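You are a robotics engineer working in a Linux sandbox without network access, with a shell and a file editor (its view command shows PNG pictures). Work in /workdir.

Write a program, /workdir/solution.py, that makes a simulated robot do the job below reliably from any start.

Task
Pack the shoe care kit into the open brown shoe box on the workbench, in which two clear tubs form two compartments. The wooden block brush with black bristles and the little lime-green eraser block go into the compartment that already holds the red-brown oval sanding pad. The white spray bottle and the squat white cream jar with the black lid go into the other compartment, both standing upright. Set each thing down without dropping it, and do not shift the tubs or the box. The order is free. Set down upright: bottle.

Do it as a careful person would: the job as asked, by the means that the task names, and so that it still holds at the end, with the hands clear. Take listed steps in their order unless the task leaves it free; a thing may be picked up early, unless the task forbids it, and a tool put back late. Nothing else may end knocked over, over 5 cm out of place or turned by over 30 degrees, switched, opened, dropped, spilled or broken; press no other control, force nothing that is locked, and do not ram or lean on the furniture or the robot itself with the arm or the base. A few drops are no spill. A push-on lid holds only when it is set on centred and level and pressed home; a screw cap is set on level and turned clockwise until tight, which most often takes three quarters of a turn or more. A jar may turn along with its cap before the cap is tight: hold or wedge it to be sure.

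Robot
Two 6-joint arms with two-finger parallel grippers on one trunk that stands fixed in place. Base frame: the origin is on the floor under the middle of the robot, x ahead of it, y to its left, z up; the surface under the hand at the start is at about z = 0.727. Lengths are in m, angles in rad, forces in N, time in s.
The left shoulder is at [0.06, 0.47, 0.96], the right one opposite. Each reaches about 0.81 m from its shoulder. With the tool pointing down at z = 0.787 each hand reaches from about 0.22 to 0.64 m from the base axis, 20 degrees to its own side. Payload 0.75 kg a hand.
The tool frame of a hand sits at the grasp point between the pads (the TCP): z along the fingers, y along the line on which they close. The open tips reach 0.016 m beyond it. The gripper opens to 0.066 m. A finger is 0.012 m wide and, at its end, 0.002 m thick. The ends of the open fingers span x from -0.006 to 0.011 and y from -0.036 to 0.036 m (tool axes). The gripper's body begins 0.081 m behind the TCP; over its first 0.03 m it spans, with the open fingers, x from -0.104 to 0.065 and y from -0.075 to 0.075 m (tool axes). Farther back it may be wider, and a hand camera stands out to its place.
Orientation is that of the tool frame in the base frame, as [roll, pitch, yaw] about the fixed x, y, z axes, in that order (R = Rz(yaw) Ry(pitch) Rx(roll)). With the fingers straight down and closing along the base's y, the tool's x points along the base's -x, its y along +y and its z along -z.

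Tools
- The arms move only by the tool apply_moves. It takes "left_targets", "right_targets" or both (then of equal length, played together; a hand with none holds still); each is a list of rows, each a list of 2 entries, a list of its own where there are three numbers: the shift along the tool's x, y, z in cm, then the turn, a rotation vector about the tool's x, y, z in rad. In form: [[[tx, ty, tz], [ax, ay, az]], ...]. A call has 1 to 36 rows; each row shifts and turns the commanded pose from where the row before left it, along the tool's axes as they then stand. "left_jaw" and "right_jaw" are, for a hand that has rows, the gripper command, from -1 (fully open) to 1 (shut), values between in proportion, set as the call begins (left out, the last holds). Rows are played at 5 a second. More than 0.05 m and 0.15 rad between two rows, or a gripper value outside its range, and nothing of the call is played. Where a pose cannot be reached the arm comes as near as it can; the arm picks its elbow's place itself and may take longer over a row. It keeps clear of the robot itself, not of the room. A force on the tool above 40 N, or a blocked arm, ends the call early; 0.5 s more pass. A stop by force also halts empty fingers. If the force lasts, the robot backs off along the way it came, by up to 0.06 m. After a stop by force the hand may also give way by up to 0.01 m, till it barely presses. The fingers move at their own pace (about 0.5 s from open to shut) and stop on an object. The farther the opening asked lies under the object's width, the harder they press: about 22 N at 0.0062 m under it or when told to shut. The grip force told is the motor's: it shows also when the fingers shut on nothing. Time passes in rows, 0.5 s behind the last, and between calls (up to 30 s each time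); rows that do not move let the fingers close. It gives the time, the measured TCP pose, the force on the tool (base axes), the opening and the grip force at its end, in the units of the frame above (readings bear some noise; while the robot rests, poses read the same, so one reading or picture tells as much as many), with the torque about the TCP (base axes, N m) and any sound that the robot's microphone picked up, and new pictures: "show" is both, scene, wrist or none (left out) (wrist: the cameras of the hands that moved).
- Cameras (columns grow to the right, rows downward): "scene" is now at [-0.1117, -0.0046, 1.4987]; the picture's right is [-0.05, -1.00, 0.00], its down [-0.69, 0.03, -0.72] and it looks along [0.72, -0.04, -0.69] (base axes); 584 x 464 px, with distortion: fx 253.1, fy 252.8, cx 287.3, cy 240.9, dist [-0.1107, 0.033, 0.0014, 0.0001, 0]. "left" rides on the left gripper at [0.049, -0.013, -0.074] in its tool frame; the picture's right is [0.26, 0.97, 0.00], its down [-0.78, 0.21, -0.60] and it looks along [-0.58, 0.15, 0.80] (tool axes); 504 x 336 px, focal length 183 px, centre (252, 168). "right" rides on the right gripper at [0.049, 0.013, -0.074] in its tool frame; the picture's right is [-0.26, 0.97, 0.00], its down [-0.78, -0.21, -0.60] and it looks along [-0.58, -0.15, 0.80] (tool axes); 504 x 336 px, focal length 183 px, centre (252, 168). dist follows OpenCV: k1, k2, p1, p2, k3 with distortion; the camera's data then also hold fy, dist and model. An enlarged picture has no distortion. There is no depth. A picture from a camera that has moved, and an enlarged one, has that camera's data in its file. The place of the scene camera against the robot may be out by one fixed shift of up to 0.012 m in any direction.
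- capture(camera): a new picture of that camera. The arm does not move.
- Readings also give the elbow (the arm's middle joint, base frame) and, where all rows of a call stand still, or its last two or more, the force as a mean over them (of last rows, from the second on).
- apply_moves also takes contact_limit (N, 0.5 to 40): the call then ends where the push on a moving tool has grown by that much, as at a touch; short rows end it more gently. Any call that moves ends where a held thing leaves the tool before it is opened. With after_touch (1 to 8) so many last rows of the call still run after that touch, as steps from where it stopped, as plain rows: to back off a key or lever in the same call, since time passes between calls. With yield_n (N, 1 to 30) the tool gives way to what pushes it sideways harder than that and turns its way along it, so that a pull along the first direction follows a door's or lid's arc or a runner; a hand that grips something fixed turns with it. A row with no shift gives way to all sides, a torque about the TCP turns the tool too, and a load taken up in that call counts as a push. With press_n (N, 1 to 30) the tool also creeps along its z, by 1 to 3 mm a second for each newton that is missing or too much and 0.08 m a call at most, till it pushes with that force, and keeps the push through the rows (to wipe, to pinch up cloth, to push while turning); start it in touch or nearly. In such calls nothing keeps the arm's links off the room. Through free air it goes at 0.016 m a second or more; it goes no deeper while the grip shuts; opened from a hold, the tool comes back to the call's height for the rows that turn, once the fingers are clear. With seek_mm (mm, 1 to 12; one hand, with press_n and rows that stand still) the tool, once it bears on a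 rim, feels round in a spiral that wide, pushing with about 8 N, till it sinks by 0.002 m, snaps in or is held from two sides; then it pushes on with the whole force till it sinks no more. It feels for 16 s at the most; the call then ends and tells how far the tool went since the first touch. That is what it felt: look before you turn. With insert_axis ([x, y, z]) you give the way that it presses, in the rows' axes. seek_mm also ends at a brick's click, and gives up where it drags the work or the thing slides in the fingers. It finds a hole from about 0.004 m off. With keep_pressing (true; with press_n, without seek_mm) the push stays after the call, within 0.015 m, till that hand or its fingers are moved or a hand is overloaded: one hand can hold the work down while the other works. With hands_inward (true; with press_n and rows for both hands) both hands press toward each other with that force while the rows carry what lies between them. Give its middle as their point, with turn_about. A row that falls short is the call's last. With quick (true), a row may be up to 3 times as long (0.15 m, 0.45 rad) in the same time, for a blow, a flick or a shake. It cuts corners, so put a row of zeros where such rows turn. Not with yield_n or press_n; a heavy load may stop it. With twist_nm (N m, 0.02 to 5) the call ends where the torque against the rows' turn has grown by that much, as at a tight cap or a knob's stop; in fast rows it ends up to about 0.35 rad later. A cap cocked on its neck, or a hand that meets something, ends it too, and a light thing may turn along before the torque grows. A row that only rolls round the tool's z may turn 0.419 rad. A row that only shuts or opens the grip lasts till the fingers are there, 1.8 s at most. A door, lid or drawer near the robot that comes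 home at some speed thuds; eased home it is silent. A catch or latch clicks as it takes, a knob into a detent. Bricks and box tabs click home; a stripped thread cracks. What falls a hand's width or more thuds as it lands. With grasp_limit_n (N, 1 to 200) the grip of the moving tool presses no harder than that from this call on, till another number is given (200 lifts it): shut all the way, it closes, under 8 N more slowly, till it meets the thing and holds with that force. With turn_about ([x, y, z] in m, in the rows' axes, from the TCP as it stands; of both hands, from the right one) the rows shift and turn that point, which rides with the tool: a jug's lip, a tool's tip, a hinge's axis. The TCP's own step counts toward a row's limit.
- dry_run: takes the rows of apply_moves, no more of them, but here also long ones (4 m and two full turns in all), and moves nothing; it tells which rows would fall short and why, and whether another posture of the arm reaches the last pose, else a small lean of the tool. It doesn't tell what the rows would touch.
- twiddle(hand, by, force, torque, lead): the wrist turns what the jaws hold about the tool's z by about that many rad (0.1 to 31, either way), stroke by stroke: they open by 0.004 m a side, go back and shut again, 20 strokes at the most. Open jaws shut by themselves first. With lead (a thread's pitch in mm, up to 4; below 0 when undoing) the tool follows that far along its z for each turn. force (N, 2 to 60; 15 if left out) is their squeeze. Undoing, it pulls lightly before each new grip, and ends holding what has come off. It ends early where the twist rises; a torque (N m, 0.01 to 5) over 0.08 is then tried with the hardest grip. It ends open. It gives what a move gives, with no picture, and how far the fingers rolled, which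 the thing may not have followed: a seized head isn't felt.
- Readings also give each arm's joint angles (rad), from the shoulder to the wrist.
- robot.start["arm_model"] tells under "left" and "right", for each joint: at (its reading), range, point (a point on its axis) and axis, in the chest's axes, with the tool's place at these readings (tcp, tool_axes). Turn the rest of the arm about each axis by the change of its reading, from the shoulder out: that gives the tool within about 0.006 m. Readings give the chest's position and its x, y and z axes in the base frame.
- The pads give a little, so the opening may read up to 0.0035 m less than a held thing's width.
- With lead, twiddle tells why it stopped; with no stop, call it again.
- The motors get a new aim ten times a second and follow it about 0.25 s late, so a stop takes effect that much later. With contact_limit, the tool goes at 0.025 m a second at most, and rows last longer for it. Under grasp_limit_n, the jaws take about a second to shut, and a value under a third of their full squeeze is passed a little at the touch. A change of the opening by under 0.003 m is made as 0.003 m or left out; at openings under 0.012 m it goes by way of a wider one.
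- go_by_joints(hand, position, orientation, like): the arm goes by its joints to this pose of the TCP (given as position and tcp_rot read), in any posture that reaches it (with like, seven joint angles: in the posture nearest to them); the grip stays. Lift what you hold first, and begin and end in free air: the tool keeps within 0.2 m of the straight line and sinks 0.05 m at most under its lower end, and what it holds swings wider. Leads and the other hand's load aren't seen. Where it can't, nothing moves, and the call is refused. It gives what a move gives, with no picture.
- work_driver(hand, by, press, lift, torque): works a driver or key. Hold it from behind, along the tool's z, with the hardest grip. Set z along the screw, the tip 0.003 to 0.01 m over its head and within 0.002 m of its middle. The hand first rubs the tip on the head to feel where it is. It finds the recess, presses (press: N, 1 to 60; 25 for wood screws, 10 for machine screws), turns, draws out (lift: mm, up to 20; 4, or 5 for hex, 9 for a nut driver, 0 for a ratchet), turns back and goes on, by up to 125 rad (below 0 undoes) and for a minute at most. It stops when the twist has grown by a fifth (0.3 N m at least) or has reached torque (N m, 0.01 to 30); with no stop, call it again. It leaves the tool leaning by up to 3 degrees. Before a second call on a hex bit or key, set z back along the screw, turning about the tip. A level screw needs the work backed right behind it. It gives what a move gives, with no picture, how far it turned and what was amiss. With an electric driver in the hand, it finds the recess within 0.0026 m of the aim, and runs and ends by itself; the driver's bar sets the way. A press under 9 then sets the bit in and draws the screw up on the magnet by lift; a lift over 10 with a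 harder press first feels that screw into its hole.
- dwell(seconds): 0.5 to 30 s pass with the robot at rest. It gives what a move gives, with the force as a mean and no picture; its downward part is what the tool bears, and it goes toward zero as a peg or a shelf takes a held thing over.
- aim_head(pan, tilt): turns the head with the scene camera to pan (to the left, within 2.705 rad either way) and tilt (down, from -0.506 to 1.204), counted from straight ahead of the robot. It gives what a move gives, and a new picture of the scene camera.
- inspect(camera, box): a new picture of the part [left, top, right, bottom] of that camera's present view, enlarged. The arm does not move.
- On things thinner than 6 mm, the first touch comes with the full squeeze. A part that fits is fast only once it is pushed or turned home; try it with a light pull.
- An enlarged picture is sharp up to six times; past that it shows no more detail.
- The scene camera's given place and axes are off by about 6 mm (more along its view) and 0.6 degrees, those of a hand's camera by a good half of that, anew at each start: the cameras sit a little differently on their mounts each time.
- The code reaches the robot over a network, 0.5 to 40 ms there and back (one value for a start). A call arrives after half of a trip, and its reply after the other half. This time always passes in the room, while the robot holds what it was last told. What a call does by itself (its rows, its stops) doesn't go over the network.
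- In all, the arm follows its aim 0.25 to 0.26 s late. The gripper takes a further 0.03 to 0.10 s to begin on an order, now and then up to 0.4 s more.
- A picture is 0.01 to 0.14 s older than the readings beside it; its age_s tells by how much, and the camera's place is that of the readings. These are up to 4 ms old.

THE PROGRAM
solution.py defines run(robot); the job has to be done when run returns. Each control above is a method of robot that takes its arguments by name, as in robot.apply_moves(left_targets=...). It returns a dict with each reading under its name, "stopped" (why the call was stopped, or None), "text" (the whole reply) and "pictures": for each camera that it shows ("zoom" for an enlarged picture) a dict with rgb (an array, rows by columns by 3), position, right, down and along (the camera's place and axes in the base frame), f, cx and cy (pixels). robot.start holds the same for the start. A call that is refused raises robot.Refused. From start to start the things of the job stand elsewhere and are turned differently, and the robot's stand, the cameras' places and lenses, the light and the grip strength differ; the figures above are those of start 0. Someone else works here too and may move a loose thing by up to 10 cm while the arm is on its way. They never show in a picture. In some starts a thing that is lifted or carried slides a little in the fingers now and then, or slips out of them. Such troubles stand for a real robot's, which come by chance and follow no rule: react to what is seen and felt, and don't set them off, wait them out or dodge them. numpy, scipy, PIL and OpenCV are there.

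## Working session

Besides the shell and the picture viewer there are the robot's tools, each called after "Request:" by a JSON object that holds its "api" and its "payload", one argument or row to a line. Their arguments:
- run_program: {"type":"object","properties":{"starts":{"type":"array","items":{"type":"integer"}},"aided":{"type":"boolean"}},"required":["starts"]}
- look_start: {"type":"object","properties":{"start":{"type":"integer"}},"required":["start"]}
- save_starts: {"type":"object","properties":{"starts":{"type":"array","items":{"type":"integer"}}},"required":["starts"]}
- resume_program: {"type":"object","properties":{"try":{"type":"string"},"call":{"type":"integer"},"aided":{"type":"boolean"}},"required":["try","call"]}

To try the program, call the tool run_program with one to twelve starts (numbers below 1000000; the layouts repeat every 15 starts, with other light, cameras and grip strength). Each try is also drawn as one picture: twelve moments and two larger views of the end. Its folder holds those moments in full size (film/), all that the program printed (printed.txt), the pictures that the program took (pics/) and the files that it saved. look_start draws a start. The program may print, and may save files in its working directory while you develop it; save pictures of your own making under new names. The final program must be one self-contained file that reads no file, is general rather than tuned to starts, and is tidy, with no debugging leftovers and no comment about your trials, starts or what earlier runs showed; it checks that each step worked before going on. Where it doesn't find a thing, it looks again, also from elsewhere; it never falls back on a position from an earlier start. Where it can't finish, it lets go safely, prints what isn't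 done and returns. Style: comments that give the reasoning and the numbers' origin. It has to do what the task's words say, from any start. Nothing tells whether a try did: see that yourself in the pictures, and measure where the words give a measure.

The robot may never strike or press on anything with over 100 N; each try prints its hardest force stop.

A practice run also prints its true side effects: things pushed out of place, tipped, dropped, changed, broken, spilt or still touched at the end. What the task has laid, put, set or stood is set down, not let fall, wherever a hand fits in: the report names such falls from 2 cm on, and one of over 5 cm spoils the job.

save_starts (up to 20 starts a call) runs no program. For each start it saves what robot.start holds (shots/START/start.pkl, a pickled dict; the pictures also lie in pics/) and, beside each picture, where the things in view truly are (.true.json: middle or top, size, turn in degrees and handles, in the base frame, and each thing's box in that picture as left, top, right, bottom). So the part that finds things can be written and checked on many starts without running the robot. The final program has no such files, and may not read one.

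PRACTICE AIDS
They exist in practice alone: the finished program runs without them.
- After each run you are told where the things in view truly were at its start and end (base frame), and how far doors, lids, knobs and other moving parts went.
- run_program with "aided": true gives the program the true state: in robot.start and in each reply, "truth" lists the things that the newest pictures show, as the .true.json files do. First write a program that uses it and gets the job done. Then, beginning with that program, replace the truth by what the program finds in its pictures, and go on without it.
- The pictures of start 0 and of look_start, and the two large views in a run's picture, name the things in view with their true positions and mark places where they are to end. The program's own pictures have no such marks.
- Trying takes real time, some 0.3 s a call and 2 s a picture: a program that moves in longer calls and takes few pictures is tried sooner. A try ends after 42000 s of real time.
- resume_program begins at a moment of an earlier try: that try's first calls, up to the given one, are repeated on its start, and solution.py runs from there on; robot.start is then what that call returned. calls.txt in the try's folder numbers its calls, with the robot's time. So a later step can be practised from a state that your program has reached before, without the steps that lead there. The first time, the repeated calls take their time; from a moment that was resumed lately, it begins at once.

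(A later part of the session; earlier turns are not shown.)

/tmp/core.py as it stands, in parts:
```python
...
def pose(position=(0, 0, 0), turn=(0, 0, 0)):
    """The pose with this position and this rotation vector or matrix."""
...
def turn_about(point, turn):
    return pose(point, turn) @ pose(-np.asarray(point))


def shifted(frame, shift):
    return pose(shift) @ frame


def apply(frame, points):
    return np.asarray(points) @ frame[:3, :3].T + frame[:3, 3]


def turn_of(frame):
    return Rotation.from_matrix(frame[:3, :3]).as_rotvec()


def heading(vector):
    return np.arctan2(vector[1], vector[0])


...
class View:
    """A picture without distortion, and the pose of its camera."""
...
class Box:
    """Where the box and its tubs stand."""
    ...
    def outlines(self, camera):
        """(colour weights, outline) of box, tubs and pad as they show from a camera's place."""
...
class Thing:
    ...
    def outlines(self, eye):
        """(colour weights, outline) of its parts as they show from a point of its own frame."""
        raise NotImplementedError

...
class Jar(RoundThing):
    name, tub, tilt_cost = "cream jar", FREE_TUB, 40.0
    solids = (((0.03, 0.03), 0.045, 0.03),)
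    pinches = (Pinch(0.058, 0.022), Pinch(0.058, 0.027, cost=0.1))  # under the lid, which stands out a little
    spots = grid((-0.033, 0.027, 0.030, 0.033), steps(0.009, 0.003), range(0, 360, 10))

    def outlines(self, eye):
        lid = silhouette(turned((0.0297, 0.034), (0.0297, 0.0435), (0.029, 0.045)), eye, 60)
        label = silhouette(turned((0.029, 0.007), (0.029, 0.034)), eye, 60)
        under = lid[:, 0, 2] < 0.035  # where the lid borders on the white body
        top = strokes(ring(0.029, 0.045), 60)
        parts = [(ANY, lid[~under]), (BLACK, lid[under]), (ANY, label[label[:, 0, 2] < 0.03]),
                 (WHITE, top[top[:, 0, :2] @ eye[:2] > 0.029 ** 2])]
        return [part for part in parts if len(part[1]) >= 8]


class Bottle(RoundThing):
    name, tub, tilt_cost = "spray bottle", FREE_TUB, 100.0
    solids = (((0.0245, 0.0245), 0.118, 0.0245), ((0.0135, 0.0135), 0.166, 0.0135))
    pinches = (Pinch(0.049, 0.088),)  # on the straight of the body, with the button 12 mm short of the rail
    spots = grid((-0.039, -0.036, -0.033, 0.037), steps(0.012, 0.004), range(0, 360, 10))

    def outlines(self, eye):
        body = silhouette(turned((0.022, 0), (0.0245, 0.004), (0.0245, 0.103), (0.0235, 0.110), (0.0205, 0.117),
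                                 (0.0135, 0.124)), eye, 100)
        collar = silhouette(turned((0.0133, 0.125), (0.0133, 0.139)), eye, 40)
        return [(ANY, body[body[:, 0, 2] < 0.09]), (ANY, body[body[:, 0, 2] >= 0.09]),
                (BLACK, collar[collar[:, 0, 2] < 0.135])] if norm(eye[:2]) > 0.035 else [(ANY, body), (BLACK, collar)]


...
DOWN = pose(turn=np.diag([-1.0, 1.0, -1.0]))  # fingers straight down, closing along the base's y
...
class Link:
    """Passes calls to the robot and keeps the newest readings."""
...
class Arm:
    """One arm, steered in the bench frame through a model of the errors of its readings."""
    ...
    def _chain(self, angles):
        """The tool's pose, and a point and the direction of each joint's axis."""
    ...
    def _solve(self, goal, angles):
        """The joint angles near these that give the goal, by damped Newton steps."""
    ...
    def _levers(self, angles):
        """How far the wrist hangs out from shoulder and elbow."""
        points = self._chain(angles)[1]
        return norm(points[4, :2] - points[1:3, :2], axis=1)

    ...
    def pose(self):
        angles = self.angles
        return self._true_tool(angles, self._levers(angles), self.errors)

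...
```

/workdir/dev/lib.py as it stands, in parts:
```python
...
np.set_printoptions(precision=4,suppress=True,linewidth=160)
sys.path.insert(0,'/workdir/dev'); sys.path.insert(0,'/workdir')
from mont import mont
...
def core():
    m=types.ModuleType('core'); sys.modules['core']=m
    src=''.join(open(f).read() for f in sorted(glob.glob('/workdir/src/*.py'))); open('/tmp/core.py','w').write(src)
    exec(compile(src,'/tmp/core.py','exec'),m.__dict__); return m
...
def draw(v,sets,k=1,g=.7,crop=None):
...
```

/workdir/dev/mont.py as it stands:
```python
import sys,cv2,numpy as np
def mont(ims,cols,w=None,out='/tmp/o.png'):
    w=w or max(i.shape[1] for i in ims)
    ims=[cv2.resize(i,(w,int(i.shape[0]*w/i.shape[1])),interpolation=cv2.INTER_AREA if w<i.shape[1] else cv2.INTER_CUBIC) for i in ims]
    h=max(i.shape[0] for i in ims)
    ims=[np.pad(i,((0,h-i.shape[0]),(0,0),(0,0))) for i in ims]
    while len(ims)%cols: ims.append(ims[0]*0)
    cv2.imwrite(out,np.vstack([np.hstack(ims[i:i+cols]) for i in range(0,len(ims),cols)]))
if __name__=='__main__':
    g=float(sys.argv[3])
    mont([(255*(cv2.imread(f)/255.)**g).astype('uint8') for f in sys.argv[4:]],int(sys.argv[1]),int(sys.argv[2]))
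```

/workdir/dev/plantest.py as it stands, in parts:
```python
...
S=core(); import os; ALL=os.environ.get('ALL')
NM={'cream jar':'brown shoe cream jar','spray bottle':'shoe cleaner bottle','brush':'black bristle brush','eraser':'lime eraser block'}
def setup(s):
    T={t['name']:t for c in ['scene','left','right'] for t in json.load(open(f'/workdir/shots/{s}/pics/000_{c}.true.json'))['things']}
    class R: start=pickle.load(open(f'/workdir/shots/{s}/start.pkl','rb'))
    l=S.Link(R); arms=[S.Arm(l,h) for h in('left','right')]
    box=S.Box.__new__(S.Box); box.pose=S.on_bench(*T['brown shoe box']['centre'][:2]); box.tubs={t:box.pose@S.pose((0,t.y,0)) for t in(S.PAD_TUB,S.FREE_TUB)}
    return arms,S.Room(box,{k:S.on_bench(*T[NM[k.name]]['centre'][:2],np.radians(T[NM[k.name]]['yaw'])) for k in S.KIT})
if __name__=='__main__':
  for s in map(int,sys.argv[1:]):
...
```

View /workdir/runs/006_start0/film.png

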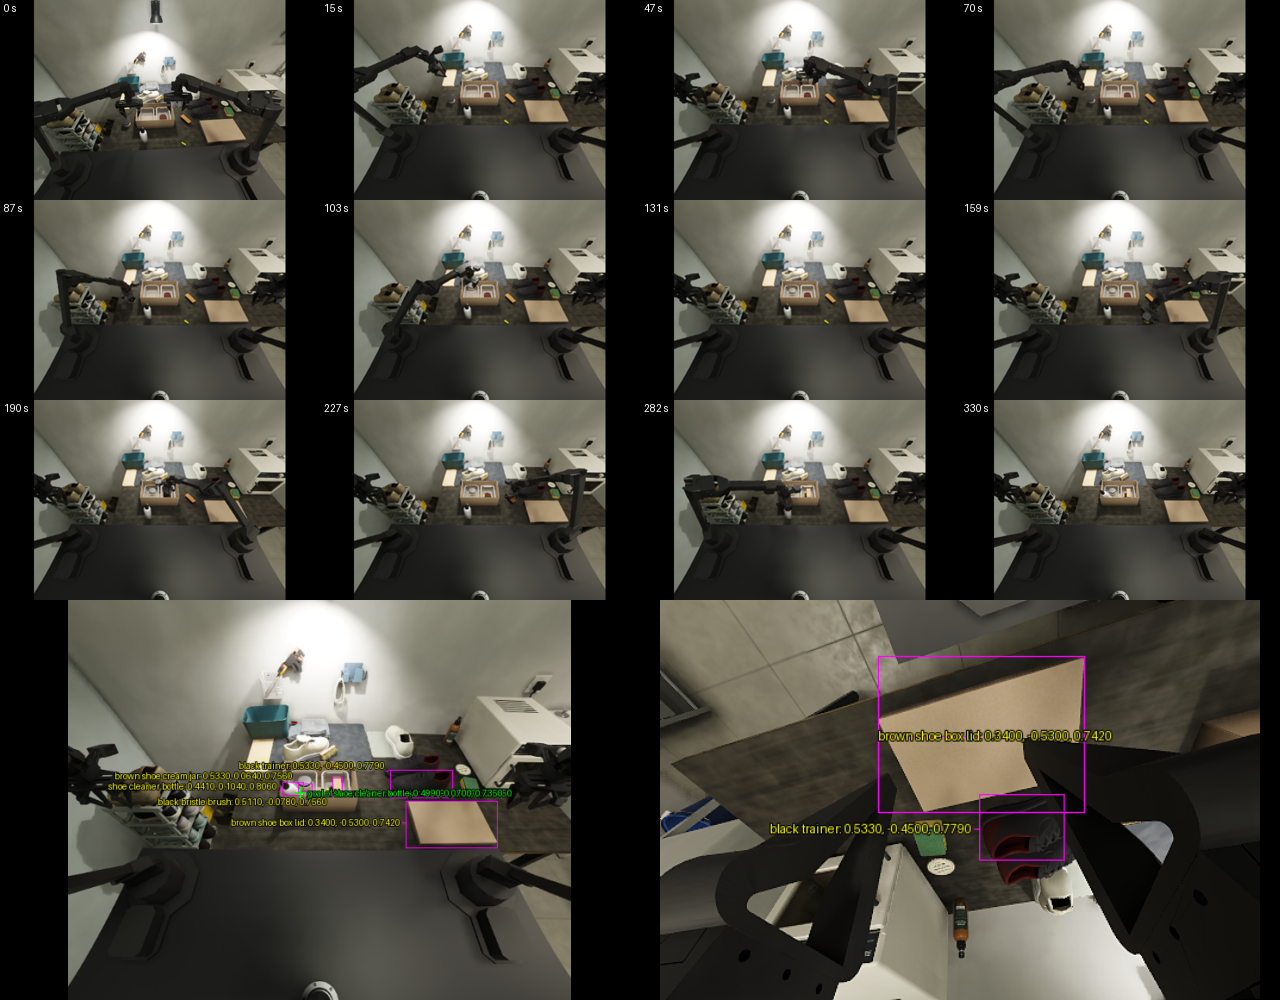

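```bash
cd /workdir && cat > dev/rep.py <<'EOF'
import sys; sys.path.insert(0,'/workdir/dev')
from lib import *
from numpy.linalg import inv,norm
S=core()
NM={'cream jar':'brown shoe cream jar','spray bottle':'shoe cleaner bottle','brush':'black bristle brush','eraser':'lime eraser block'}
MID={'cream jar':.021,'spray bottle':.069,'brush':.017,'eraser':.0045}
K={k.name:k for k in S.KIT}
def mm(x): return '('+' '.join('%.1f'%(1e3*v) for v in x)+')'
class Run:
    def __init__(s,name):
        s.name=name; o=pickle.load(open(f'/workdir/runs/{name}/log.pkl','rb')); s.ev=o['ev']; s.views=o['views']; s.start=o['start']
        b=next(e for e in s.ev if e['kind']=='box'); s.box=S.Box.__new__(S.Box); s.box.pose=b['pose']; s.box.tubs=dict(zip((S.PAD_TUB,S.FREE_TUB),b['tubs']))
        t=b['truth'].get('brown shoe box'); s.W=b['pose']@S.pose(-np.array([*t['centre'][:2],S.BENCH])) if t else None
    def view(s,i):
        d=s.views[i][0]; v=S.View(dict(rgb=d['rgb'],f=d['f'],cx=d['centre'][0]+.5,cy=d['centre'][1]+.5),d['pose']); v.hidden=d['hidden']; return v
    def truth(s,i,th):
        _,T,fresh=s.views[i]
        if NM[th] not in fresh: return None
        t=T[NM[th]]; return S.apply(s.W,t['centre']),t['yaw']+np.degrees(S.heading(s.W[:,0])),t['tilt']
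    def err(s,e):
        t=s.truth(e['view'],e['thing']); f=e['frame']
        if f is None: return 'None'
        if t is None: return 'at '+mm(f[:3,3])
        return 'err '+mm(S.apply(f,S.UP*MID[e['thing']])-t[0])+('' if K[e['thing']].round else ' yaw %.1f'%((np.degrees(S.heading(f[:,0]))-t[1]+90)%180-90))+(' tilt %.0f/%s'%(np.degrees(np.arccos(min(1,f[2,2]))),t[2]) if t[2] or f[2,2]<.9995 else '')
    def line(s,e):
        k=e['kind']; w='<'.join(e['who'][:2])
        if k=='fit': return f"fit {e['thing']} v{e['view']} q{e['q']:.2f} {s.err(e)} {w}"
        if k=='inhand':
            d=e['held']@inv(e['nominal']); return f"inhand {e['thing']} v{e['view']} q{e['q']:.2f} {s.err(e)} slide {mm(S.apply(d,[0,0,.01])-[0,0,.01])} {np.degrees(S.turn_of(d)).round(1)}"
        if k=='move': return f"move {e['arm'][0]} z{e['goal'][2,3]:.3f} miss {mm((e['pose']-e['goal'])[:3,3])} {np.degrees(norm(S.turn_of(inv(e['goal'])@e['pose']))):.1f} lag {((e['cmd']-e['angles'])*1e3).round().astype(int)} {w}"
        if k=='gap': return f"gap {e['arm'][0]} {e['want']*1e3:.0f} -> {e['gap']*1e3:.1f}"
        if k=='cal': return f"cal {e['arm']} q{e['q']:.2f} {np.degrees(e['errors'][:6]).round(1)} {(e['errors'][6:]*1e3).round().astype(int)}"
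        if k=='plan': return f"PLAN {e['thing']} {e['arm']} c{e['cost']:.2f} lean {np.degrees(e['lean']):.0f} {e['pinch']}"
        if k=='trouble': return 'TROUBLE '+e['text'][:150]
        if k=='fitbox': return f"fitbox q{e['q']:.2f} {mm((e['frame']-s.box.pose)[:2,3])}"
        if k=='call' and e['extra']: return 'extra '+' | '.join(e['extra'])[:200]
    def pic(s,e,k=1.5,crop=None):
        v=s.view(e['view']); f=e.get('frame'); sets=[]
        if f is not None and 'thing' in e: sets=[S.apply(f,ol[:,0]) for _,ol in K[e['thing']].outlines(S.apply(inv(f),v.pose[:3,3]))]
        sets+=[np.vstack([o[:,0] for _,o in s.box.outlines(v.pose[:3,3])])]
        im=draw(v,sets,k=k,crop=None if crop is None or f is None else (S.apply(f,S.UP*MID[e['thing']]),crop)).copy()
        cv2.putText(im,'%s v%d q%.2f'%(s.name[4:],e['view'],e.get('q',0)),(5,18),0,.6,(0,255,255),2); return im
if __name__=='__main__':
    r=Run(sys.argv[1]); kinds=sys.argv[2] if len(sys.argv)>2 else 'all'
    if kinds=='pics':
        ims=[]
        for i in map(int,sys.argv[3:]):
            es=[e for e in r.ev if e.get('view')==i]; ims.append(r.pic(es[min(1,len(es)-1)]))
        mont(ims,min(len(ims),2 if len(ims)<5 else 3),700 if len(ims)<5 else 504); sys.exit()
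    a,b=map(int,sys.argv[3:5]) if len(sys.argv)>3 else (0,1e9)
    for e in r.ev:
        if a<=e['n']<=b and (kinds=='all' or (e['kind'] in kinds)!=kinds.startswith('-')):
            l=r.line(e)
            if l: print(e['n'],l)
EOF
python dev/rep.py 006_start0
```

```text
1 move l z1.027 miss (-1.8 -0.7 -4.8) 1.4 lag [ 23   7 -18 -21   5  25] park
2 move r z1.027 miss (-0.5 1.0 -3.4) 1.4 lag [ 19   5 -12 -23  -1  19] park
5 fitbox q0.91 (0.0 0.0)
6 move l z1.031 miss (-4.6 -5.9 3.7) 0.8 lag [ 6 10 -6 -1 -5 -2] calibrate
8 move l z1.035 miss (2.0 -0.1 4.0) 0.8 lag [ 13  -7   7 -19  -8  22] calibrate
10 move l z1.056 miss (-1.7 0.5 -4.9) 0.9 lag [  2  18 -25   4  16   0] calibrate
12 move l z1.062 miss (-1.4 -2.4 0.9) 0.4 lag [-3  5 -3  6 -1  0] calibrate
14 move l z0.976 miss (0.4 -1.4 -0.7) 0.5 lag [-4 -2  9  0 -5 -5] calibrate
16 move l z0.971 miss (0.5 0.8 -5.5) 0.5 lag [ -4 -30  11   6  -6  -8] calibrate
17 cal left q0.72 [-1.  -0.6 -0.1  3.9  3.3  1.6] [11  5  3 -2 -3  0  5 -1 -3 11  2 11  0  1]
18 move l z1.027 miss (-2.3 -3.0 -2.6) 1.5 lag [ 17   7 -15 -22   7  20] park<calibrate
19 move r z1.031 miss (-3.7 5.2 0.9) 0.9 lag [ 3  8 -8 -4  3 -1] calibrate
21 move r z1.035 miss (0.2 0.3 3.6) 0.6 lag [  5  -6   3 -14  -3  11] calibrate
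23 move r z1.056 miss (-0.2 -0.4 -3.3) 0.7 lag [ -1  11 -12   0   7  -6] calibrate
25 move r z1.062 miss (-1.6 -1.0 1.5) 0.3 lag [ -5  15 -14   4   1  -7] calibrate
27 move r z0.976 miss (1.7 -0.0 -0.9) 0.5 lag [-4  9 -6  2 -2  0] calibrate
29 move r z0.971 miss (2.1 1.4 -5.2) 0.7 lag [ -2 -28  12   0  -9  -5] calibrate
30 cal right q0.82 [ 0.1  0.2 -0.1  0.  -0.6  0.6] [-6  1  4 -4  7  1  2 -5 -2  5  0 -4 -6  0]
31 move r z1.027 miss (-3.1 2.4 -5.4) 1.2 lag [ 17   8 -24 -24  13  19] park<calibrate
32 fitbox q0.91 (0.1 -0.0)
34 fit cream jar v15 q0.74 err (0.4 0.6 0.0) seek_by_head<survey
35 fit cream jar v17 q0.68 err (-0.2 0.3 0.4) seek<seek_by_head
35 fit eraser v15 q0.00 None seek_by_head<survey
35 fit eraser v16 q0.88 err (0.5 -0.5 0.5) yaw -0.5 seek_by_head<survey
36 fit eraser v18 q0.75 err (-0.5 -0.4 0.6) yaw -0.4 seek<seek_by_head
36 fit brush v15 q0.45 err (-56.0 739.8 0.0) yaw 8.8 seek_by_head<survey
37 fit brush v19 q0.20 err (-57.6 741.0 -0.0) yaw 4.0 seek<seek_by_head
37 fit brush v16 q0.76 err (1.6 -1.0 0.1) yaw 0.2 seek_by_head<survey
38 fit brush v20 q0.63 err (0.9 -0.6 0.3) yaw 0.4 seek<seek_by_head
38 fit spray bottle v15 q0.85 err (-0.1 0.1 0.4) seek_by_head<survey
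39 fit spray bottle v21 q0.83 err (-0.7 0.0 1.1) seek<seek_by_head
39 PLAN cream jar left c0.36 lean 10 {'width': 0.058, 'z': 0.022, 'ahead': 0.0, 'yaw': 0.0, 'cost': 0.0}
40 move l z0.943 miss (0.3 -5.4 4.3) 1.2 lag [ 1 13 -2 -5  9  2] travel<approach
41 fit cream jar v22 q0.87 err (-0.2 -0.5 0.7) confirm<approach
41 fit spray bottle v22 q0.70 err (-0.3 -1.1 2.1) confirm<approach
42 move l z0.943 miss (-3.5 2.9 -3.6) 1.0 lag [  5  12 -12  -6   2   5] travel<take
43 gap l 78 -> 66.0
44 move l z0.838 miss (4.5 -5.0 4.0) 0.8 lag [ 0  9  8 -6 -3  0] take<pack
45 move l z0.838 miss (-1.1 -0.0 -2.2) 0.3 lag [ -3 -12   5 -10   0   5] settle<take
46 move l z0.838 miss (-1.7 1.5 -2.5) 0.7 lag [ -3 -18  -3 -10   2   3] settle<take
47 fit cream jar v23 q0.86 err (-0.6 -0.2 1.5) confirm<track
48 move l z0.800 miss (3.5 -2.0 5.4) 1.0 lag [ -1  10  10 -12  -4  11] take<pack
49 move l z0.800 miss (1.3 0.4 -0.0) 0.2 lag [  1   8  13 -11  -4  13] settle<take
50 fit cream jar v24 q0.89 err (-1.0 -0.3 1.7) confirm<track
51 move l z0.796 miss (-1.1 -0.1 0.3) 0.3 lag [  2  10  10 -11  -6   5] settle<take
52 move l z0.796 miss (-1.5 0.7 -2.5) 0.5 lag [  2   6   2 -14  -3  11] settle<take
53 move l z0.796 miss (-1.5 0.9 -2.2) 0.4 lag [  0 -15  -5 -10   1  10] settle<take
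54 move l z0.796 miss (-1.5 0.9 -2.2) 0.4 lag [ -2 -19  -9  -3   5  -3] settle<take
55 move l z0.766 miss (0.2 -1.6 3.6) 0.3 lag [ -4   8  -5 -11  -8   3] take<pack
56 move l z0.766 miss (2.2 -1.2 1.3) 0.7 lag [ -2   9   2 -22  -1  20] settle<take
57 move l z0.766 miss (2.4 0.4 0.9) 0.7 lag [-1 10  6 -8  9  2] settle<take
58 gap l 0 -> 57.7
59 move l z0.797 miss (-3.0 3.6 -7.7) 1.3 lag [ -1 -25 -10  -6   6   1] pack
60 inhand cream jar v25 q0.92 err (-0.9 -0.5 1.6) tilt 1/1 slide (0.8 -0.3 -0.2) [ 0.3 -0.5 -0.2]
61 move l z0.893 miss (2.5 -0.9 15.3) 1.2 lag [  0 -15  27  -2 -17   0] travel<pack
62 inhand cream jar v26 q0.84 err (0.2 -1.5 -0.1) tilt 2/1 slide (0.6 -0.3 0.2) [ 0.1 -0.8 -0.1]
63 move l z0.893 miss (-1.7 0.7 -7.3) 0.8 lag [ -1 -23  19   0 -16  -2] travel<pack
64 fitbox q0.83 (-0.0 -0.0)
65 move l z0.834 miss (-0.9 0.8 -4.4) 0.3 lag [-2 -5  9 -2 -8  0] lower<pack
66 move l z0.834 miss (0.6 -0.7 3.0) 0.2 lag [ -3 -16  11  -2 -10  -5] settle<lower
67 move l z0.834 miss (0.8 -0.3 -0.6) 0.4 lag [ -3 -18  19   0 -10  -3] settle<lower
68 move l z0.804 miss (-0.8 0.9 0.9) 0.3 lag [-2  1  9 -1 -9 -1] lower<pack
69 move l z0.804 miss (0.8 -0.3 -0.8) 0.2 lag [-1 -2  3 -3 -3 -4] settle<lower
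70 move l z0.788 miss (-0.6 1.2 1.1) 0.5 lag [  0  -2  16  -3 -18   6] lower<pack
71 move l z0.788 miss (0.5 0.2 -2.4) 0.5 lag [ 1 -3  8 -3 -5  0] settle<lower
72 move l z0.788 miss (-0.9 1.0 -2.6) 0.3 lag [ 2 -6 -8 -4  5 -2] settle<lower
73 move l z0.777 miss (1.6 -1.5 7.4) 0.5 lag [  1   5   1  -1 -10   2] lower<pack
74 move l z0.774 miss (0.6 -2.4 6.1) 0.7 lag [-1  8 -3 -2  3 -2] lower<pack
75 move l z0.771 miss (-0.1 -2.3 4.4) 0.6 lag [-2  2 -2 -5 -4  4] lower<pack
76 move l z0.776 miss (1.5 -1.6 4.0) 0.4 lag [  0  -7  16  -2 -17   3] let_go<pack
77 gap l 65 -> 64.8
78 move l z0.811 miss (-2.3 1.7 -10.1) 1.0 lag [  0 -39  -8  -3   3   0] let_go<pack
79 move l z0.943 miss (-6.1 3.7 6.7) 0.7 lag [  0 -56  47  -3 -25   6] let_go<pack
80 gap l 66 -> 64.8
81 move l z0.954 miss (-1.7 2.4 -0.4) 0.4 lag [  2 -37  17  -2  -9   1] inspect_tub<pack
82 fit cream jar v28 q0.87 err (-2.1 0.5 0.3) confirm<inspect_tub
83 move l z1.027 miss (-2.2 0.5 -5.4) 1.4 lag [ 34 -22 -16 -24  20  35] park<pack
84 fitbox q0.91 (0.1 -0.0)
85 fit eraser v30 q0.78 err (-0.4 -0.5 0.6) yaw -1.0 confirm<survey
86 fit brush v31 q0.64 err (0.5 -0.5 0.5) yaw 0.3 confirm<survey
87 fit spray bottle v32 q0.84 err (-1.1 -0.1 1.7) confirm<survey
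87 PLAN eraser right c0.42 lean 15 {'width': 0.034, 'z': 0.0, 'ahead': 0.0, 'yaw': 1.5707963267948966, 'cost': 0.0}
88 move r z0.942 miss (0.7 3.5 7.2) 1.5 lag [ 2 19  2  1  0 -3] travel<approach
89 fit eraser v33 q0.74 err (-1.6 2.0 0.7) yaw -1.0 confirm<approach
90 move r z0.942 miss (0.3 -1.2 -2.3) 0.3 lag [ 5 15 -1  2  2  2] travel<take
91 gap r 54 -> 53.9
92 move r z0.802 miss (1.4 3.9 1.8) 0.2 lag [  1  10  16   3 -12  -5] take<pack
93 move r z0.802 miss (-1.5 -0.3 -2.3) 0.2 lag [ -5 -14  10   0  -3   1] settle<take
94 move r z0.802 miss (-2.2 -1.9 -1.4) 0.6 lag [ -5 -15  -3  -3   1   2] settle<take
95 fit eraser v34 q0.81 err (-3.5 2.2 0.4) yaw -0.3 confirm<track
96 move r z0.764 miss (3.8 -0.3 3.0) 0.5 lag [ 5 12  1  8 -9 -8] take<pack
97 move r z0.764 miss (1.9 2.1 1.2) 0.6 lag [ 5 13 14  5 -8  1] settle<take
98 move r z0.764 miss (-0.3 1.0 -0.8) 0.3 lag [ 3 10 15 -3 -5  4] settle<take
99 fit eraser v35 q0.90 err (-3.3 0.5 1.3) yaw 0.1 confirm<track
100 move r z0.760 miss (-1.6 -0.0 0.7) 0.2 lag [-2 14 13 -1 -9 -4] settle<take
101 move r z0.760 miss (-0.3 -0.7 -0.8) 0.2 lag [-2 12  6  0 -7 -1] settle<take
102 move r z0.744 miss (-1.1 -1.1 1.2) 0.4 lag [ -1  16   1   6 -15  -3] take<pack
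103 move r z0.744 miss (0.3 0.2 1.4) 0.3 lag [  1  21   0   1 -16  -2] settle<take
104 move r z0.744 miss (0.2 -0.0 1.3) 0.4 lag [  2  26  -3   1 -15  -9] settle<take
105 gap r 0 -> 31.6
106 move r z0.776 miss (-0.1 0.6 -5.8) 0.2 lag [  3 -18   7 -13   3  19] pack
107 inhand eraser v36 q0.99 err (-1.0 -1.2 3.9) yaw -0.0 tilt 9/0 slide (1.6 -0.0 -2.9) [-0.   9.4  0.1]
108 move r z0.874 miss (-0.0 -1.8 1.9) 0.9 lag [ -1  -8  25  -2 -22  -2] travel<pack
109 inhand eraser v37 q0.96 err (-2.2 -0.7 2.8) yaw 0.5 tilt 21/2 slide (1.1 0.0 -1.9) [ 0.1 19.3 -0.1]
110 move r z0.875 miss (-1.0 0.1 -15.0) 0.9 lag [ -2 -42  18  -2  -7  -3] travel<pack
111 fitbox q0.84 (0.0 -0.0)
112 move r z0.816 miss (2.4 1.9 16.0) 1.3 lag [ -3   3  18   2 -10  -6] lower<pack
113 move r z0.816 miss (-0.6 -0.8 -2.1) 0.2 lag [-2  3 11 -1 -6 -1] settle<lower
114 move r z0.816 miss (-0.7 -0.8 -0.2) 0.6 lag [  0   0   9  -2 -12  -2] settle<lower
115 move r z0.786 miss (1.1 0.9 -0.1) 0.4 lag [  0  -2  19  -2 -12  -5] lower<pack
116 move r z0.770 miss (0.7 -0.1 3.0) 0.5 lag [ 1  8  8 -3 -4 -1] lower<pack
117 move r z0.770 miss (-1.1 -1.4 -2.8) 0.7 lag [  2   1   7   0 -10   3] settle<lower
118 move r z0.770 miss (-0.0 -0.0 -2.4) 0.2 lag [  2 -25  20   0 -16  -3] settle<lower
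119 move r z0.759 miss (-0.1 0.5 3.0) 0.3 lag [  1   4  11   2 -12 -10] lower<pack
120 move r z0.756 miss (1.0 1.7 3.4) 0.4 lag [ -1  -4  20   4 -20  -7] lower<pack
121 move r z0.753 miss (1.7 2.5 4.7) 0.9 lag [-1  1 21 -3 -9  0] lower<pack
122 move r z0.758 miss (0.5 0.5 0.0) 0.3 lag [ 1 -4 16 -3 -9 -5] let_go<pack
123 gap r 41 -> 41.2
124 move r z0.788 miss (-1.3 -1.4 -10.9) 0.7 lag [  0 -44  16  -1  -4  -2] let_go<pack
125 move r z0.942 miss (-1.5 -0.6 6.0) 0.5 lag [  1 -12   9  -5  -4   0] let_go<pack
126 gap r 66 -> 66.0
127 move r z0.954 miss (0.4 0.8 -4.6) 0.3 lag [  2 -38  12  -3   4   4] inspect_tub<pack
128 fit eraser v39 q0.96 err (-0.7 1.2 -0.5) yaw -1.1 confirm<inspect_tub
129 move r z1.027 miss (-4.0 2.2 0.2) 1.6 lag [ 22  -7 -14 -22  11  23] park<pack
130 fitbox q0.91 (0.1 0.1)
131 fit brush v41 q0.64 err (0.5 -0.4 0.7) yaw 0.4 confirm<survey
132 fit spray bottle v42 q0.84 err (-1.5 -0.2 2.2) confirm<survey
132 PLAN brush right c0.41 lean 10 {'width': 0.036, 'z': 0.021, 'ahead': 0.0, 'yaw': 0.0, 'cost': 0.0}
133 move r z0.943 miss (-0.9 6.3 3.4) 0.5 lag [ 5 12  7 -8 -6  0] travel<approach
134 fit brush v43 q0.55 err (0.1 0.6 1.0) yaw 2.7 confirm<approach
135 move r z0.943 miss (-4.1 -0.8 -5.9) 0.8 lag [ -3  11 -11  -1   1  -1] travel<take
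136 gap r 56 -> 56.1
137 move r z0.827 miss (3.9 3.3 5.2) 0.5 lag [  2   9  13 -13 -12  11] take<pack
138 move r z0.827 miss (-0.7 0.8 -0.1) 0.1 lag [ -2  10  11 -10 -10   5] settle<take
139 fit brush v44 q0.73 err (-2.8 -0.0 3.1) yaw 0.7 confirm<track
140 move r z0.789 miss (0.3 -1.0 -0.0) 0.3 lag [ 0 12  6 -6 -3  1] take<pack
141 fit brush v45 q0.80 err (-3.9 -0.3 3.0) yaw 0.3 confirm<track
142 move r z0.785 miss (-0.3 0.5 -0.5) 0.2 lag [  2  12   5 -13   0  11] settle<take
143 move r z0.766 miss (-1.2 0.5 1.1) 0.2 lag [  1  16   0 -22   0  16] take<pack
144 move r z0.766 miss (-1.4 -0.3 -1.4) 0.4 lag [  0  13  -8 -26  -4  20] settle<take
145 move r z0.766 miss (0.5 -0.1 -1.2) 0.4 lag [ -2  -4  -7 -13   0   7] settle<take
146 gap r 0 -> 35.0
147 move r z0.794 miss (-3.1 -1.7 -9.3) 1.1 lag [ -2 -26 -11 -14   7   9] pack
148 inhand brush v46 q0.81 err (-1.7 1.2 1.2) yaw -0.1 tilt 2/1 slide (-2.2 0.4 -1.8) [0.4 0.4 0.2]
149 move r z0.896 miss (4.4 -2.3 18.7) 1.6 lag [  4 -17  41  -6 -30   7] travel<pack
150 inhand brush v47 q0.73 err (-3.2 0.9 2.3) yaw -0.3 tilt 6/5 slide (-0.2 0.4 -2.1) [ 0.3 -1.  -0.3]
151 move r z0.899 miss (-0.6 -0.8 -17.6) 1.3 lag [  4 -44  34  -7 -19   7] travel<pack
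152 fitbox q0.83 (-0.0 0.1)
153 move r z0.840 miss (-4.0 -0.7 -4.5) 0.5 lag [  2 -17   8 -10  -8   3] lower<pack
154 move r z0.840 miss (-1.4 -0.1 0.1) 0.2 lag [ -3 -10 -15  -6   5  -6] settle<lower
155 move r z0.810 miss (4.3 2.2 12.5) 1.1 lag [ -3   0  15  -3 -13   4] lower<pack
156 move r z0.810 miss (0.2 0.4 0.2) 0.7 lag [-1 10 -5 -4  8 -2] settle<lower
157 move r z0.794 miss (-0.2 -0.6 -0.6) 0.6 lag [  1   0   5  -9 -11   1] lower<pack
158 move r z0.783 miss (1.2 0.2 0.4) 0.2 lag [  2  -2  20  -6 -12   3] lower<pack
159 move r z0.780 miss (0.9 0.7 2.6) 0.4 lag [  2   4  14  -4 -10   4] lower<pack
160 move r z0.777 miss (1.1 0.8 3.8) 0.5 lag [  1   5  16  -4 -13   7] lower<pack
161 move r z0.774 miss (1.3 0.5 4.8) 0.4 lag [  2   4  21  -4 -20   9] lower<pack
162 move r z0.778 miss (-0.1 -0.1 -0.0) 0.1 lag [  1  -1  16  -6 -15   1] let_go<pack
163 gap r 43 -> 43.1
164 move r z0.808 miss (-1.9 -1.8 -13.1) 1.5 lag [  1 -51  24  -7 -17   3] let_go<pack
165 move r z0.943 miss (-2.1 -3.6 5.2) 0.7 lag [  2 -46  30  -5 -18   0] let_go<pack
166 gap r 66 -> 66.0
167 move r z0.954 miss (-2.2 -1.5 -3.4) 0.5 lag [ -3 -35   8   2  -3  -7] inspect_tub<pack
168 fit brush v49 q0.49 err (1.1 2.3 0.2) yaw -1.0 confirm<inspect_tub
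168 fit eraser v49 q0.98 err (-0.0 1.0 -0.5) yaw -0.1 confirm<inspect_tub
169 move r z1.027 miss (-3.5 0.6 1.7) 1.7 lag [ 25  -6 -12 -20   2  23] park<pack
170 fitbox q0.91 (0.1 0.1)
171 fit spray bottle v51 q0.85 err (-1.7 -0.2 2.7) confirm<survey
171 PLAN spray bottle left c0.10 lean 5 {'width': 0.049, 'z': 0.088, 'ahead': 0.0, 'yaw': 0.0, 'cost': 0.0}
172 move l z0.943 miss (-6.5 -4.9 8.7) 1.7 lag [ 0 12  2  5  3 -5] travel<approach
173 fit spray bottle v52 q0.80 err (-1.6 -0.4 3.5) confirm<approach
174 move l z0.943 miss (-1.7 4.1 -2.9) 1.0 lag [-1 13 -8  9 -4 -4] travel<take
175 gap l 69 -> 64.8
176 move l z0.914 miss (2.4 -3.7 3.9) 0.6 lag [-2 11  8 11 -7 -1] take<pack
177 move l z0.914 miss (-1.4 0.2 -3.4) 0.3 lag [-2 -2 -2  6  5 -3] settle<take
178 move l z0.914 miss (-0.3 1.6 -0.5) 0.7 lag [ -1 -11  -7   4  -1   0] settle<take
179 fit spray bottle v53 q0.87 err (-1.5 -0.2 3.7) confirm<track
180 move l z0.876 miss (1.9 -2.2 3.7) 0.6 lag [ 0 10  9  2 -7  6] take<pack
181 move l z0.876 miss (0.5 -0.2 0.0) 0.3 lag [ 2 11  7  2 -3  4] settle<take
182 fit spray bottle v54 q0.85 err (-1.5 -0.6 3.6) confirm<track
183 move l z0.872 miss (-1.0 0.3 0.4) 0.4 lag [ 1 16 -1  3  6 -3] settle<take
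184 move l z0.834 miss (-0.2 -0.2 -0.6) 0.5 lag [-3 11  6  7 -4 -8] take<pack
185 gap l 0 -> 48.0
186 move l z0.863 miss (-2.7 3.7 -12.8) 1.9 lag [ -1 -30 -12   3   9  -3] pack
187 inhand spray bottle v55 q0.84 err (-2.1 -0.5 3.8) tilt 1/1 slide (0.1 -0.2 -1.7) [ 0.  -0.9  0.1]
188 move l z0.957 miss (-1.0 -1.8 21.3) 1.3 lag [ -5 -21  49   0 -37   6] travel<pack
189 inhand spray bottle v56 q0.67 err (-0.0 0.3 2.0) tilt 1/1 slide (-0.2 -0.2 -1.4) [ 0.1 -0.9 -0. ]
190 extra stops so far: 1, the hardest at 40 N | stopped in row 6 (left hand): the force on the tool passed its limit at 40 N (the readings are from after the stop); the commanded pose is now the measured one
190 TROUBLE the left arm was stopped: stopped in row 6 (left hand): the force on the tool passed its limit at 40 N (the readings are from after the stop); the com
191 extra heard: thud | stops so far: 1, the hardest at 40 N
191 gap l 66 -> 66.0
192 extra stops so far: 1, the hardest at 40 N
192 move l z1.027 miss (-1.6 2.3 1.4) 1.7 lag [ 47   5 -34 -30  24  45] park
193 extra stops so far: 1, the hardest at 40 N
193 gap r 66 -> 66.0
194 fitbox q0.88 (-0.1 0.1)
195 fit spray bottle v58 q0.18 err (-131.6 -0.9 -7.3) tilt 0/24 confirm<survey
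197 fit spray bottle v59 q0.52 err (-156.2 401.7 -10.0) tilt 0/24 seek_by_head<survey
198 fit spray bottle v61 q0.36 err (-158.9 398.4 -10.1) tilt 0/24 seek<seek_by_head
198 fit spray bottle v60 q0.50 err (49.0 -138.7 -10.0) tilt 0/24 seek_by_head<survey
199 fit spray bottle v62 q0.43 err (26.6 -138.4 -10.0) tilt 0/24 seek<seek_by_head
200 extra stops so far: 1, the hardest at 40 N
200 move l z0.957 miss (-0.5 -12.1 5.5) 1.3 lag [ 10  16 -20 -15  12   7] seek_by_hand<survey
201 fit spray bottle v63 q0.59 err (230.2 44.1 -9.9) tilt 0/24 seek<seek_by_hand
202 extra stops so far: 1, the hardest at 40 N
202 move l z1.027 miss (-0.8 3.2 -1.8) 1.1 lag [ 46 -12 -14 -30  23  46] park<seek_by_hand
202 PLAN spray bottle left c0.34 lean 35 {'width': 0.049, 'z': 0.088, 'ahead': 0.0, 'yaw': 0.0, 'cost': 0.0}
203 extra stops so far: 1, the hardest at 40 N
203 move l z0.940 miss (-14.9 -19.5 8.6) 1.4 lag [  2  27 -28  -3  13 -13] travel<approach
204 fit spray bottle v64 q0.34 err (242.9 68.2 -10.0) tilt 0/24 confirm<approach
204 fit spray bottle v64 q0.59 err (354.4 27.0 -9.6) tilt 0/24 seek<approach
204 TROUBLE no hand reaches both the spray bottle and its tub
205 extra stops so far: 1, the hardest at 40 N
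205 gap l 66 -> 66.0
206 extra stops so far: 1, the hardest at 40 N
206 move l z1.027 miss (2.4 5.7 0.2) 2.2 lag [ 59 -11 -26 -38  26  57] park
207 extra stops so far: 1, the hardest at 40 N
207 gap r 66 -> 66.0
```

```bash
cd /workdir && cat > /tmp/l.py <<'EOF'
import sys; sys.path.insert(0,'/workdir/dev')
from rep import *
r=Run('006_start0')
class R: start=r.start
calls={e['n']:e for e in r.ev if e['kind']=='call'}
print(calls[189-1]['reply'].keys())
for h in('left','right'):
    a=S.Arm(S.Link(R),h); M=[e for e in r.ev if e['kind']=='move' and e['arm']==h and e['n']<190]
    print(h,'force vs elbow',[(round(e['angles'][2],2),round(norm(calls[e['n']]['reply'][h+'_contact_force']))) for e in sorted(M,key=lambda e:e['angles'][2])][:60:2])
    C=[a._chain(e['cmd'])[0] for e in M]; Q=np.array([e['angles'] for e in M]); D=np.array([e['drag'] for e in M]); dq=np.diff(np.vstack([Q[:1]*0,Q]),axis=0)
    LV=np.array([a._levers(q) for q in Q]); p0=a.command[:3,3]
    HL=np.array([(lambda t,p,ax:[np.cross(t[:3,3]-p[4],[0,0,-1])@ax[j] for j in range(6)])(*a._chain(q)) for q in Q])
    def res(x,show=False):
        O=S.shifted(S.turn_about(p0,x[3:]),x[:3]); L=np.array([a._solve(O@c,q)-q for c,q in zip(C,Q)]); out=[]
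        for j in range(6):
            m=(abs(D[:,j])>.99)&(dq[:,j]*D[:,j]>.006); d=D[m,j]
            A=np.c_[d*0+1,d]
            if j in(1,2): A=np.c_[A,LV[m,j-1],LV[m,j-1]*d]
            if j in(1,2,3,4): A=np.c_[A,HL[m,j]]
            c=np.linalg.lstsq(A,L[m,j],rcond=None)[0]; e=L[m,j]-A@c; out.append(e)
            if show: print(j,m.sum(),(c*1e3).round(1),'rms %.1f'%(e.std()*1e3))
        return np.concatenate(out)*1e3
    res(np.zeros(6),1); x=least_squares(res,np.zeros(6),diff_step=None,x_scale=.001,jac=lambda x:np.array([(res(x+d)-res(x-d))/2e-3 for d in np.eye(6)*1e-3]).T,loss='soft_l1').x; print(x*1e3, 'nominal turn',S.turn_of(S.DOWN@inv(a.command))*1e3); res(x,1)
print(calls[190]['reply']['left_joint angles'],calls[190]['reply']['left_contact_force'],np.array(calls[190]['args']['left_targets'])[:,0].round(2))
EOF
python /tmp/l.py
```

```text
dict_keys(['stopped', 't', 'left_position', 'left_tcp_rot', 'left_contact_force', 'left_mean force', 'left_torque', 'left_finger_gap', 'left_finger_force', 'left_joint angles', 'left_elbow', 'right_position', 'right_tcp_rot', 'right_contact_force', 'right_mean force', 'right_torque', 'right_finger_gap', 'right_finger_force', 'right_joint angles', 'right_elbow', "left joints allow a turn about the tool's z of", 'chest position', 'chest axes', 'head pan, tilt'])
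left force vs elbow [(np.float64(0.37), 28), (np.float64(0.57), 2), (np.float64(0.7), 3), (np.float64(0.71), 11), (np.float64(0.73), 27), (np.float64(0.75), 10), (np.float64(0.76), 5), (np.float64(0.76), 13), (np.float64(0.76), 26), (np.float64(0.97), 29), (np.float64(1.45), 22), (np.float64(1.59), 14), (np.float64(1.63), 4), (np.float64(1.67), 18), (np.float64(1.68), 17), (np.float64(1.69), 10), (np.float64(1.72), 8), (np.float64(1.8), 8), (np.float64(1.82), 12), (np.float64(1.83), 3), (np.float64(1.84), 5), (np.float64(1.84), 14), (np.float64(1.84), 4), (np.float64(1.84), 8), (np.float64(2.22), 11), (np.float64(2.26), 11)]
0 12 [ 6.3 -2.4] rms 11.7
1 29 [ 29.1   9.7 -88.9  21.8 -16.3] rms 3.5
2 31 [ -51.1   41.   205.8 -125.6  -70.2] rms 11.0
3 16 [ -4.9   1.5 101.6] rms 6.3
4 35 [  1.7   3.4 -65.9] rms 8.4
5 26 [ 5.5 -1.3] rms 10.0
[  1.343    0.6719  12.1665 -18.8865 -14.6634  -0.2497] nominal turn [-12.5944  -8.9973   0.464 ]
0 12 [-4.3  2.2] rms 3.2
1 29 [-19.9  20.5 -40.9  -4.3 151.3] rms 2.5
2 31 [ -3.   26.2 -18.  -69.6 -52.9] rms 6.1
3 16 [  6.2  -0.2 -73.2] rms 2.7
4 35 [8.1 4.  8.2] rms 5.6
5 26 [-6.6  0.8] rms 4.6
right force vs elbow [(np.float64(0.42), 34), (np.float64(0.47), 32), (np.float64(0.6), 34), (np.float64(0.74), 9), (np.float64(0.75), 20), (np.float64(0.76), 29), (np.float64(0.78), 8), (np.float64(0.78), 32), (np.float64(0.78), 26), (np.float64(0.78), 14), (np.float64(0.79), 27), (np.float64(0.79), 10), (np.float64(0.79), 22), (np.float64(0.8), 17), (np.float64(0.8), 22), (np.float64(0.81), 9), (np.float64(1.23), 16), (np.float64(1.6), 17), (np.float64(1.69), 16), (np.float64(1.77), 7), (np.float64(1.81), 10), (np.float64(1.81), 1), (np.float64(1.81), 8), (np.float64(1.97), 6), (np.float64(2.16), 7), (np.float64(2.18), 12), (np.float64(2.18), 8),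 (np.float64(2.18), 21), (np.float64(2.18), 24), (np.float64(2.18), 7)]
0 14 [ 4.8 -3.4] rms 9.7
1 36 [ 22.7  10.9 -75.9  19.8  13.1] rms 3.3
2 34 [ 285.  -283.3 -930.7  978.3  -86.7] rms 9.2
3 31 [-2.9  3.2 24.3] rms 5.2
4 43 [-5.7  2.4 21.7] rms 7.2
5 42 [2.5 0.9] rms 8.0
[ -7.9402   6.1712   7.7406  14.0037 -16.7026  22.7183] nominal turn [12.5907 -9.0024  0.3507]
0 14 [23.2  1.7] rms 1.8
1 36 [  8.    4.5 -67.9  31.8 -27.8] rms 3.0
2 34 [ 170.1 -150.  -601.8  526.1   36.3] rms 8.0
3 31 [ -4.2   2.2 -44.5] rms 3.2
4 43 [-4.2  2.8 41.3] rms 5.9
5 42 [0.9 2.5] rms 3.9
[0.84, 0.833, 0.0, 0.689, -0.134, 1.555, 0.965] [-9.9, 11.3, -4.5] [[0.   0.   0.  ]
 [0.03 0.15 0.92]
 [0.06 0.05 0.14]
 [0.2  0.04 1.04]
 [0.   0.   0.  ]
 [0.   0.   0.  ]]
```

```bash
cd /workdir && cat > /tmp/l2.py <<'EOF'
import sys; sys.path.insert(0,'/workdir/dev')
from rep import *
r=Run('006_start0')
class R: start=r.start
calls={e['n']:e for e in r.ev if e['kind']=='call'}
for h,lo,hi in(('left',55,83),('right',143,167),('left',184,189)):
    a=S.Arm(S.Link(R),h); M=[e for e in r.ev if e['kind']=='move' and e['arm']==h and lo<=e['n']<=hi]; q0=M[0]['angles']
    for e in M:
        c=calls[e['n']]['reply']; t,p,ax=a._chain(e['angles']); J=np.c_[np.cross(ax,t[:3,3]-p),ax]; F=np.array(c[h+'_mean force'])
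        print(e['n'],'j3 %.2f'%e['angles'][2],'dq',((e['angles']-q0)*1e3)[[1,2,4]].round().astype(int),'lag',((e['cmd']-e['angles'])*1e3)[[1,2,4]].round().astype(int),'tau',(J@np.r_[F,c[h+'_torque']])[[0,1,2,4]].round(1),'F %.0f'%norm(F)); q0=e['angles']
EOF
python /tmp/l2.py
```

```text
55 j3 1.84 dq [0 0 0] lag [ 8 -5 -8] tau [0.5 0.2 3.8 2.4] F 12
56 j3 1.84 dq [  6   0 -15] lag [ 9  2 -1] tau [ 0.4 -1.8 -0.3  0.5] F 6
57 j3 1.84 dq [ 1 -1  4] lag [10  6  9] tau [-0.5 -2.2 -1.9 -0.9] F 4
59 j3 1.84 dq [-56  -1  82] lag [-25 -10   6] tau [-0.2  4.4  2.4  0.1] F 10
61 j3 0.55 dq [  457 -1294   794] lag [-15  27 -17] tau [-0.4  2.5  4.3  4.2] F 19
63 j3 0.57 dq [25 22 -7] lag [-23  19 -16] tau [ 0.9 -3.3 -4.6 -3.8] F 19
65 j3 0.72 dq [  20  150 -179] lag [-5  9 -8] tau [ 0.3 -3.1 -3.4 -1.9] F 12
66 j3 0.70 dq [ -2 -20  15] lag [-16  11 -10] tau [0.1 2.7 3.6 2.6] F 13
67 j3 0.71 dq [  1  11 -13] lag [-18  19 -10] tau [ 0.5 -3.3 -4.9 -3.5] F 20
68 j3 0.76 dq [ 26  44 -65] lag [ 1  9 -9] tau [ 0.1 -1.6 -0.3  0.7] F 4
69 j3 0.74 dq [  9 -12  -2] lag [-2  3 -3] tau [-0.4  0.8  2.3  2.2] F 10
70 j3 0.75 dq [ 20   8 -17] lag [ -2  16 -18] tau [-0.4  0.8  3.1  3.1] F 14
71 j3 0.76 dq [  0  13 -25] lag [-3  8 -5] tau [-0.1 -1.3 -0.7 -0.1] F 2
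72 j3 0.76 dq [0 0 8] lag [-6 -8  5] tau [-0.7  4.2  6.1  4.1] F 23
73 j3 0.75 dq [  9 -13  -7] lag [  5   1 -10] tau [-0.5 -0.   2.   2.3] F 11
74 j3 0.76 dq [  1  13 -19] lag [ 8 -3  3] tau [ 0.3 -3.8 -3.5 -1.8] F 9
75 j3 0.76 dq [11 -6  2] lag [ 2 -2 -4] tau [-0.3  3.5  7.1  5.5] F 31
76 j3 0.73 dq [  4 -22  15] lag [ -7  16 -17] tau [-0.7  4.6  8.   6.1] F 32
78 j3 0.71 dq [-26 -22  58] lag [-39  -8   3] tau [-0.2  5.8  3.8  1. ] F 10
79 j3 0.37 dq [ -78 -341  392] lag [-56  47 -25] tau [ 0.2  1.6 -0.5 -1.9] F 13
81 j3 0.91 dq [-296  534 -155] lag [-37  17  -9] tau [ 0.3 -2.6 -7.5 -6. ] F 31
83 j3 2.26 dq [-1310  1356    48] lag [-22 -16  20] tau [ 0.1  1.4  2.3 -0.5] F 10
143 j3 1.81 dq [0 0 0] lag [16  0  0] tau [-0.1 -2.8 -2.7 -0.7] F 7
144 j3 1.81 dq [ 7 -4  3] lag [13 -8 -4] tau [-0.2  0.7  4.6  2.3] F 14
145 j3 1.81 dq [ 0 -1 -8] lag [-4 -7  0] tau [-0.1  1.4  2.8  1.5] F 6
147 j3 1.81 dq [-50  -2  69] lag [-26 -11   7] tau [-0.1  4.2  2.7  0.3] F 9
149 j3 0.47 dq [  462 -1338   949] lag [-17  41 -30] tau [-1.6  4.3  6.6  6.3] F 32
151 j3 0.60 dq [ -7 126 -96] lag [-44  34 -19] tau [ 1.1 -2.9 -6.4 -6.2] F 33
153 j3 0.76 dq [  -6  166 -168] lag [-17   8  -8] tau [ 0.8 -2.9 -5.7 -4.5] F 24
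154 j3 0.75 dq [ -1 -12   4] lag [-10 -15   5] tau [-0.4  4.5  5.5  3.4] F 19
155 j3 0.75 dq [ 32  -1 -48] lag [  0  15 -13] tau [-0.1 -0.7  1.   1.7] F 8
156 j3 0.79 dq [ -1  42 -33] lag [10 -5  8] tau [ 0.4 -2.6 -1.7 -0.5] F 4
157 j3 0.76 dq [ 42 -27   7] lag [  0   5 -11] tau [-1.6  3.6  7.2  6.1] F 29
158 j3 0.78 dq [ 10  16 -38] lag [ -2  20 -12] tau [-0.1 -3.2 -3.  -1.4] F 9
159 j3 0.78 dq [-2  6 -7] lag [  4  14 -10] tau [-0.2 -3.2 -2.8 -1.1] F 8
160 j3 0.78 dq [ 4 -1 -3] lag [  5  16 -13] tau [-0.7 -2.   0.9  2.1] F 12
161 j3 0.78 dq [ 6 -5  2] lag [  4  21 -20] tau [-1.5  0.6  5.   5.2] F 26
162 j3 0.78 dq [ 2 -3  4] lag [ -1  16 -15] tau [-1.3  3.1  6.8  5.5] F 30
164 j3 0.74 dq [-12 -34  66] lag [-51  24 -17] tau [-0.2  5.1  3.2  0.6] F 9
165 j3 0.42 dq [ -98 -320  372] lag [-46  30 -18] tau [ 1.  -0.7 -3.1 -4.1] F 22
167 j3 0.80 dq [-217  381 -156] lag [-35   8  -3] tau [ 0.4  0.4 -2.8 -3.3] F 16
184 j3 1.72 dq [0 0 0] lag [11  6 -4] tau [ 0.1 -2.8 -2.7 -0.5] F 7
186 j3 1.69 dq [-26 -25  81] lag [-30 -12   9] tau [0.2 5.  3.5 0.4] F 11
188 j3 0.62 dq [  357 -1079   705] lag [-21  49 -37] tau [-0.2  1.7  3.7  3.7] F 16
```

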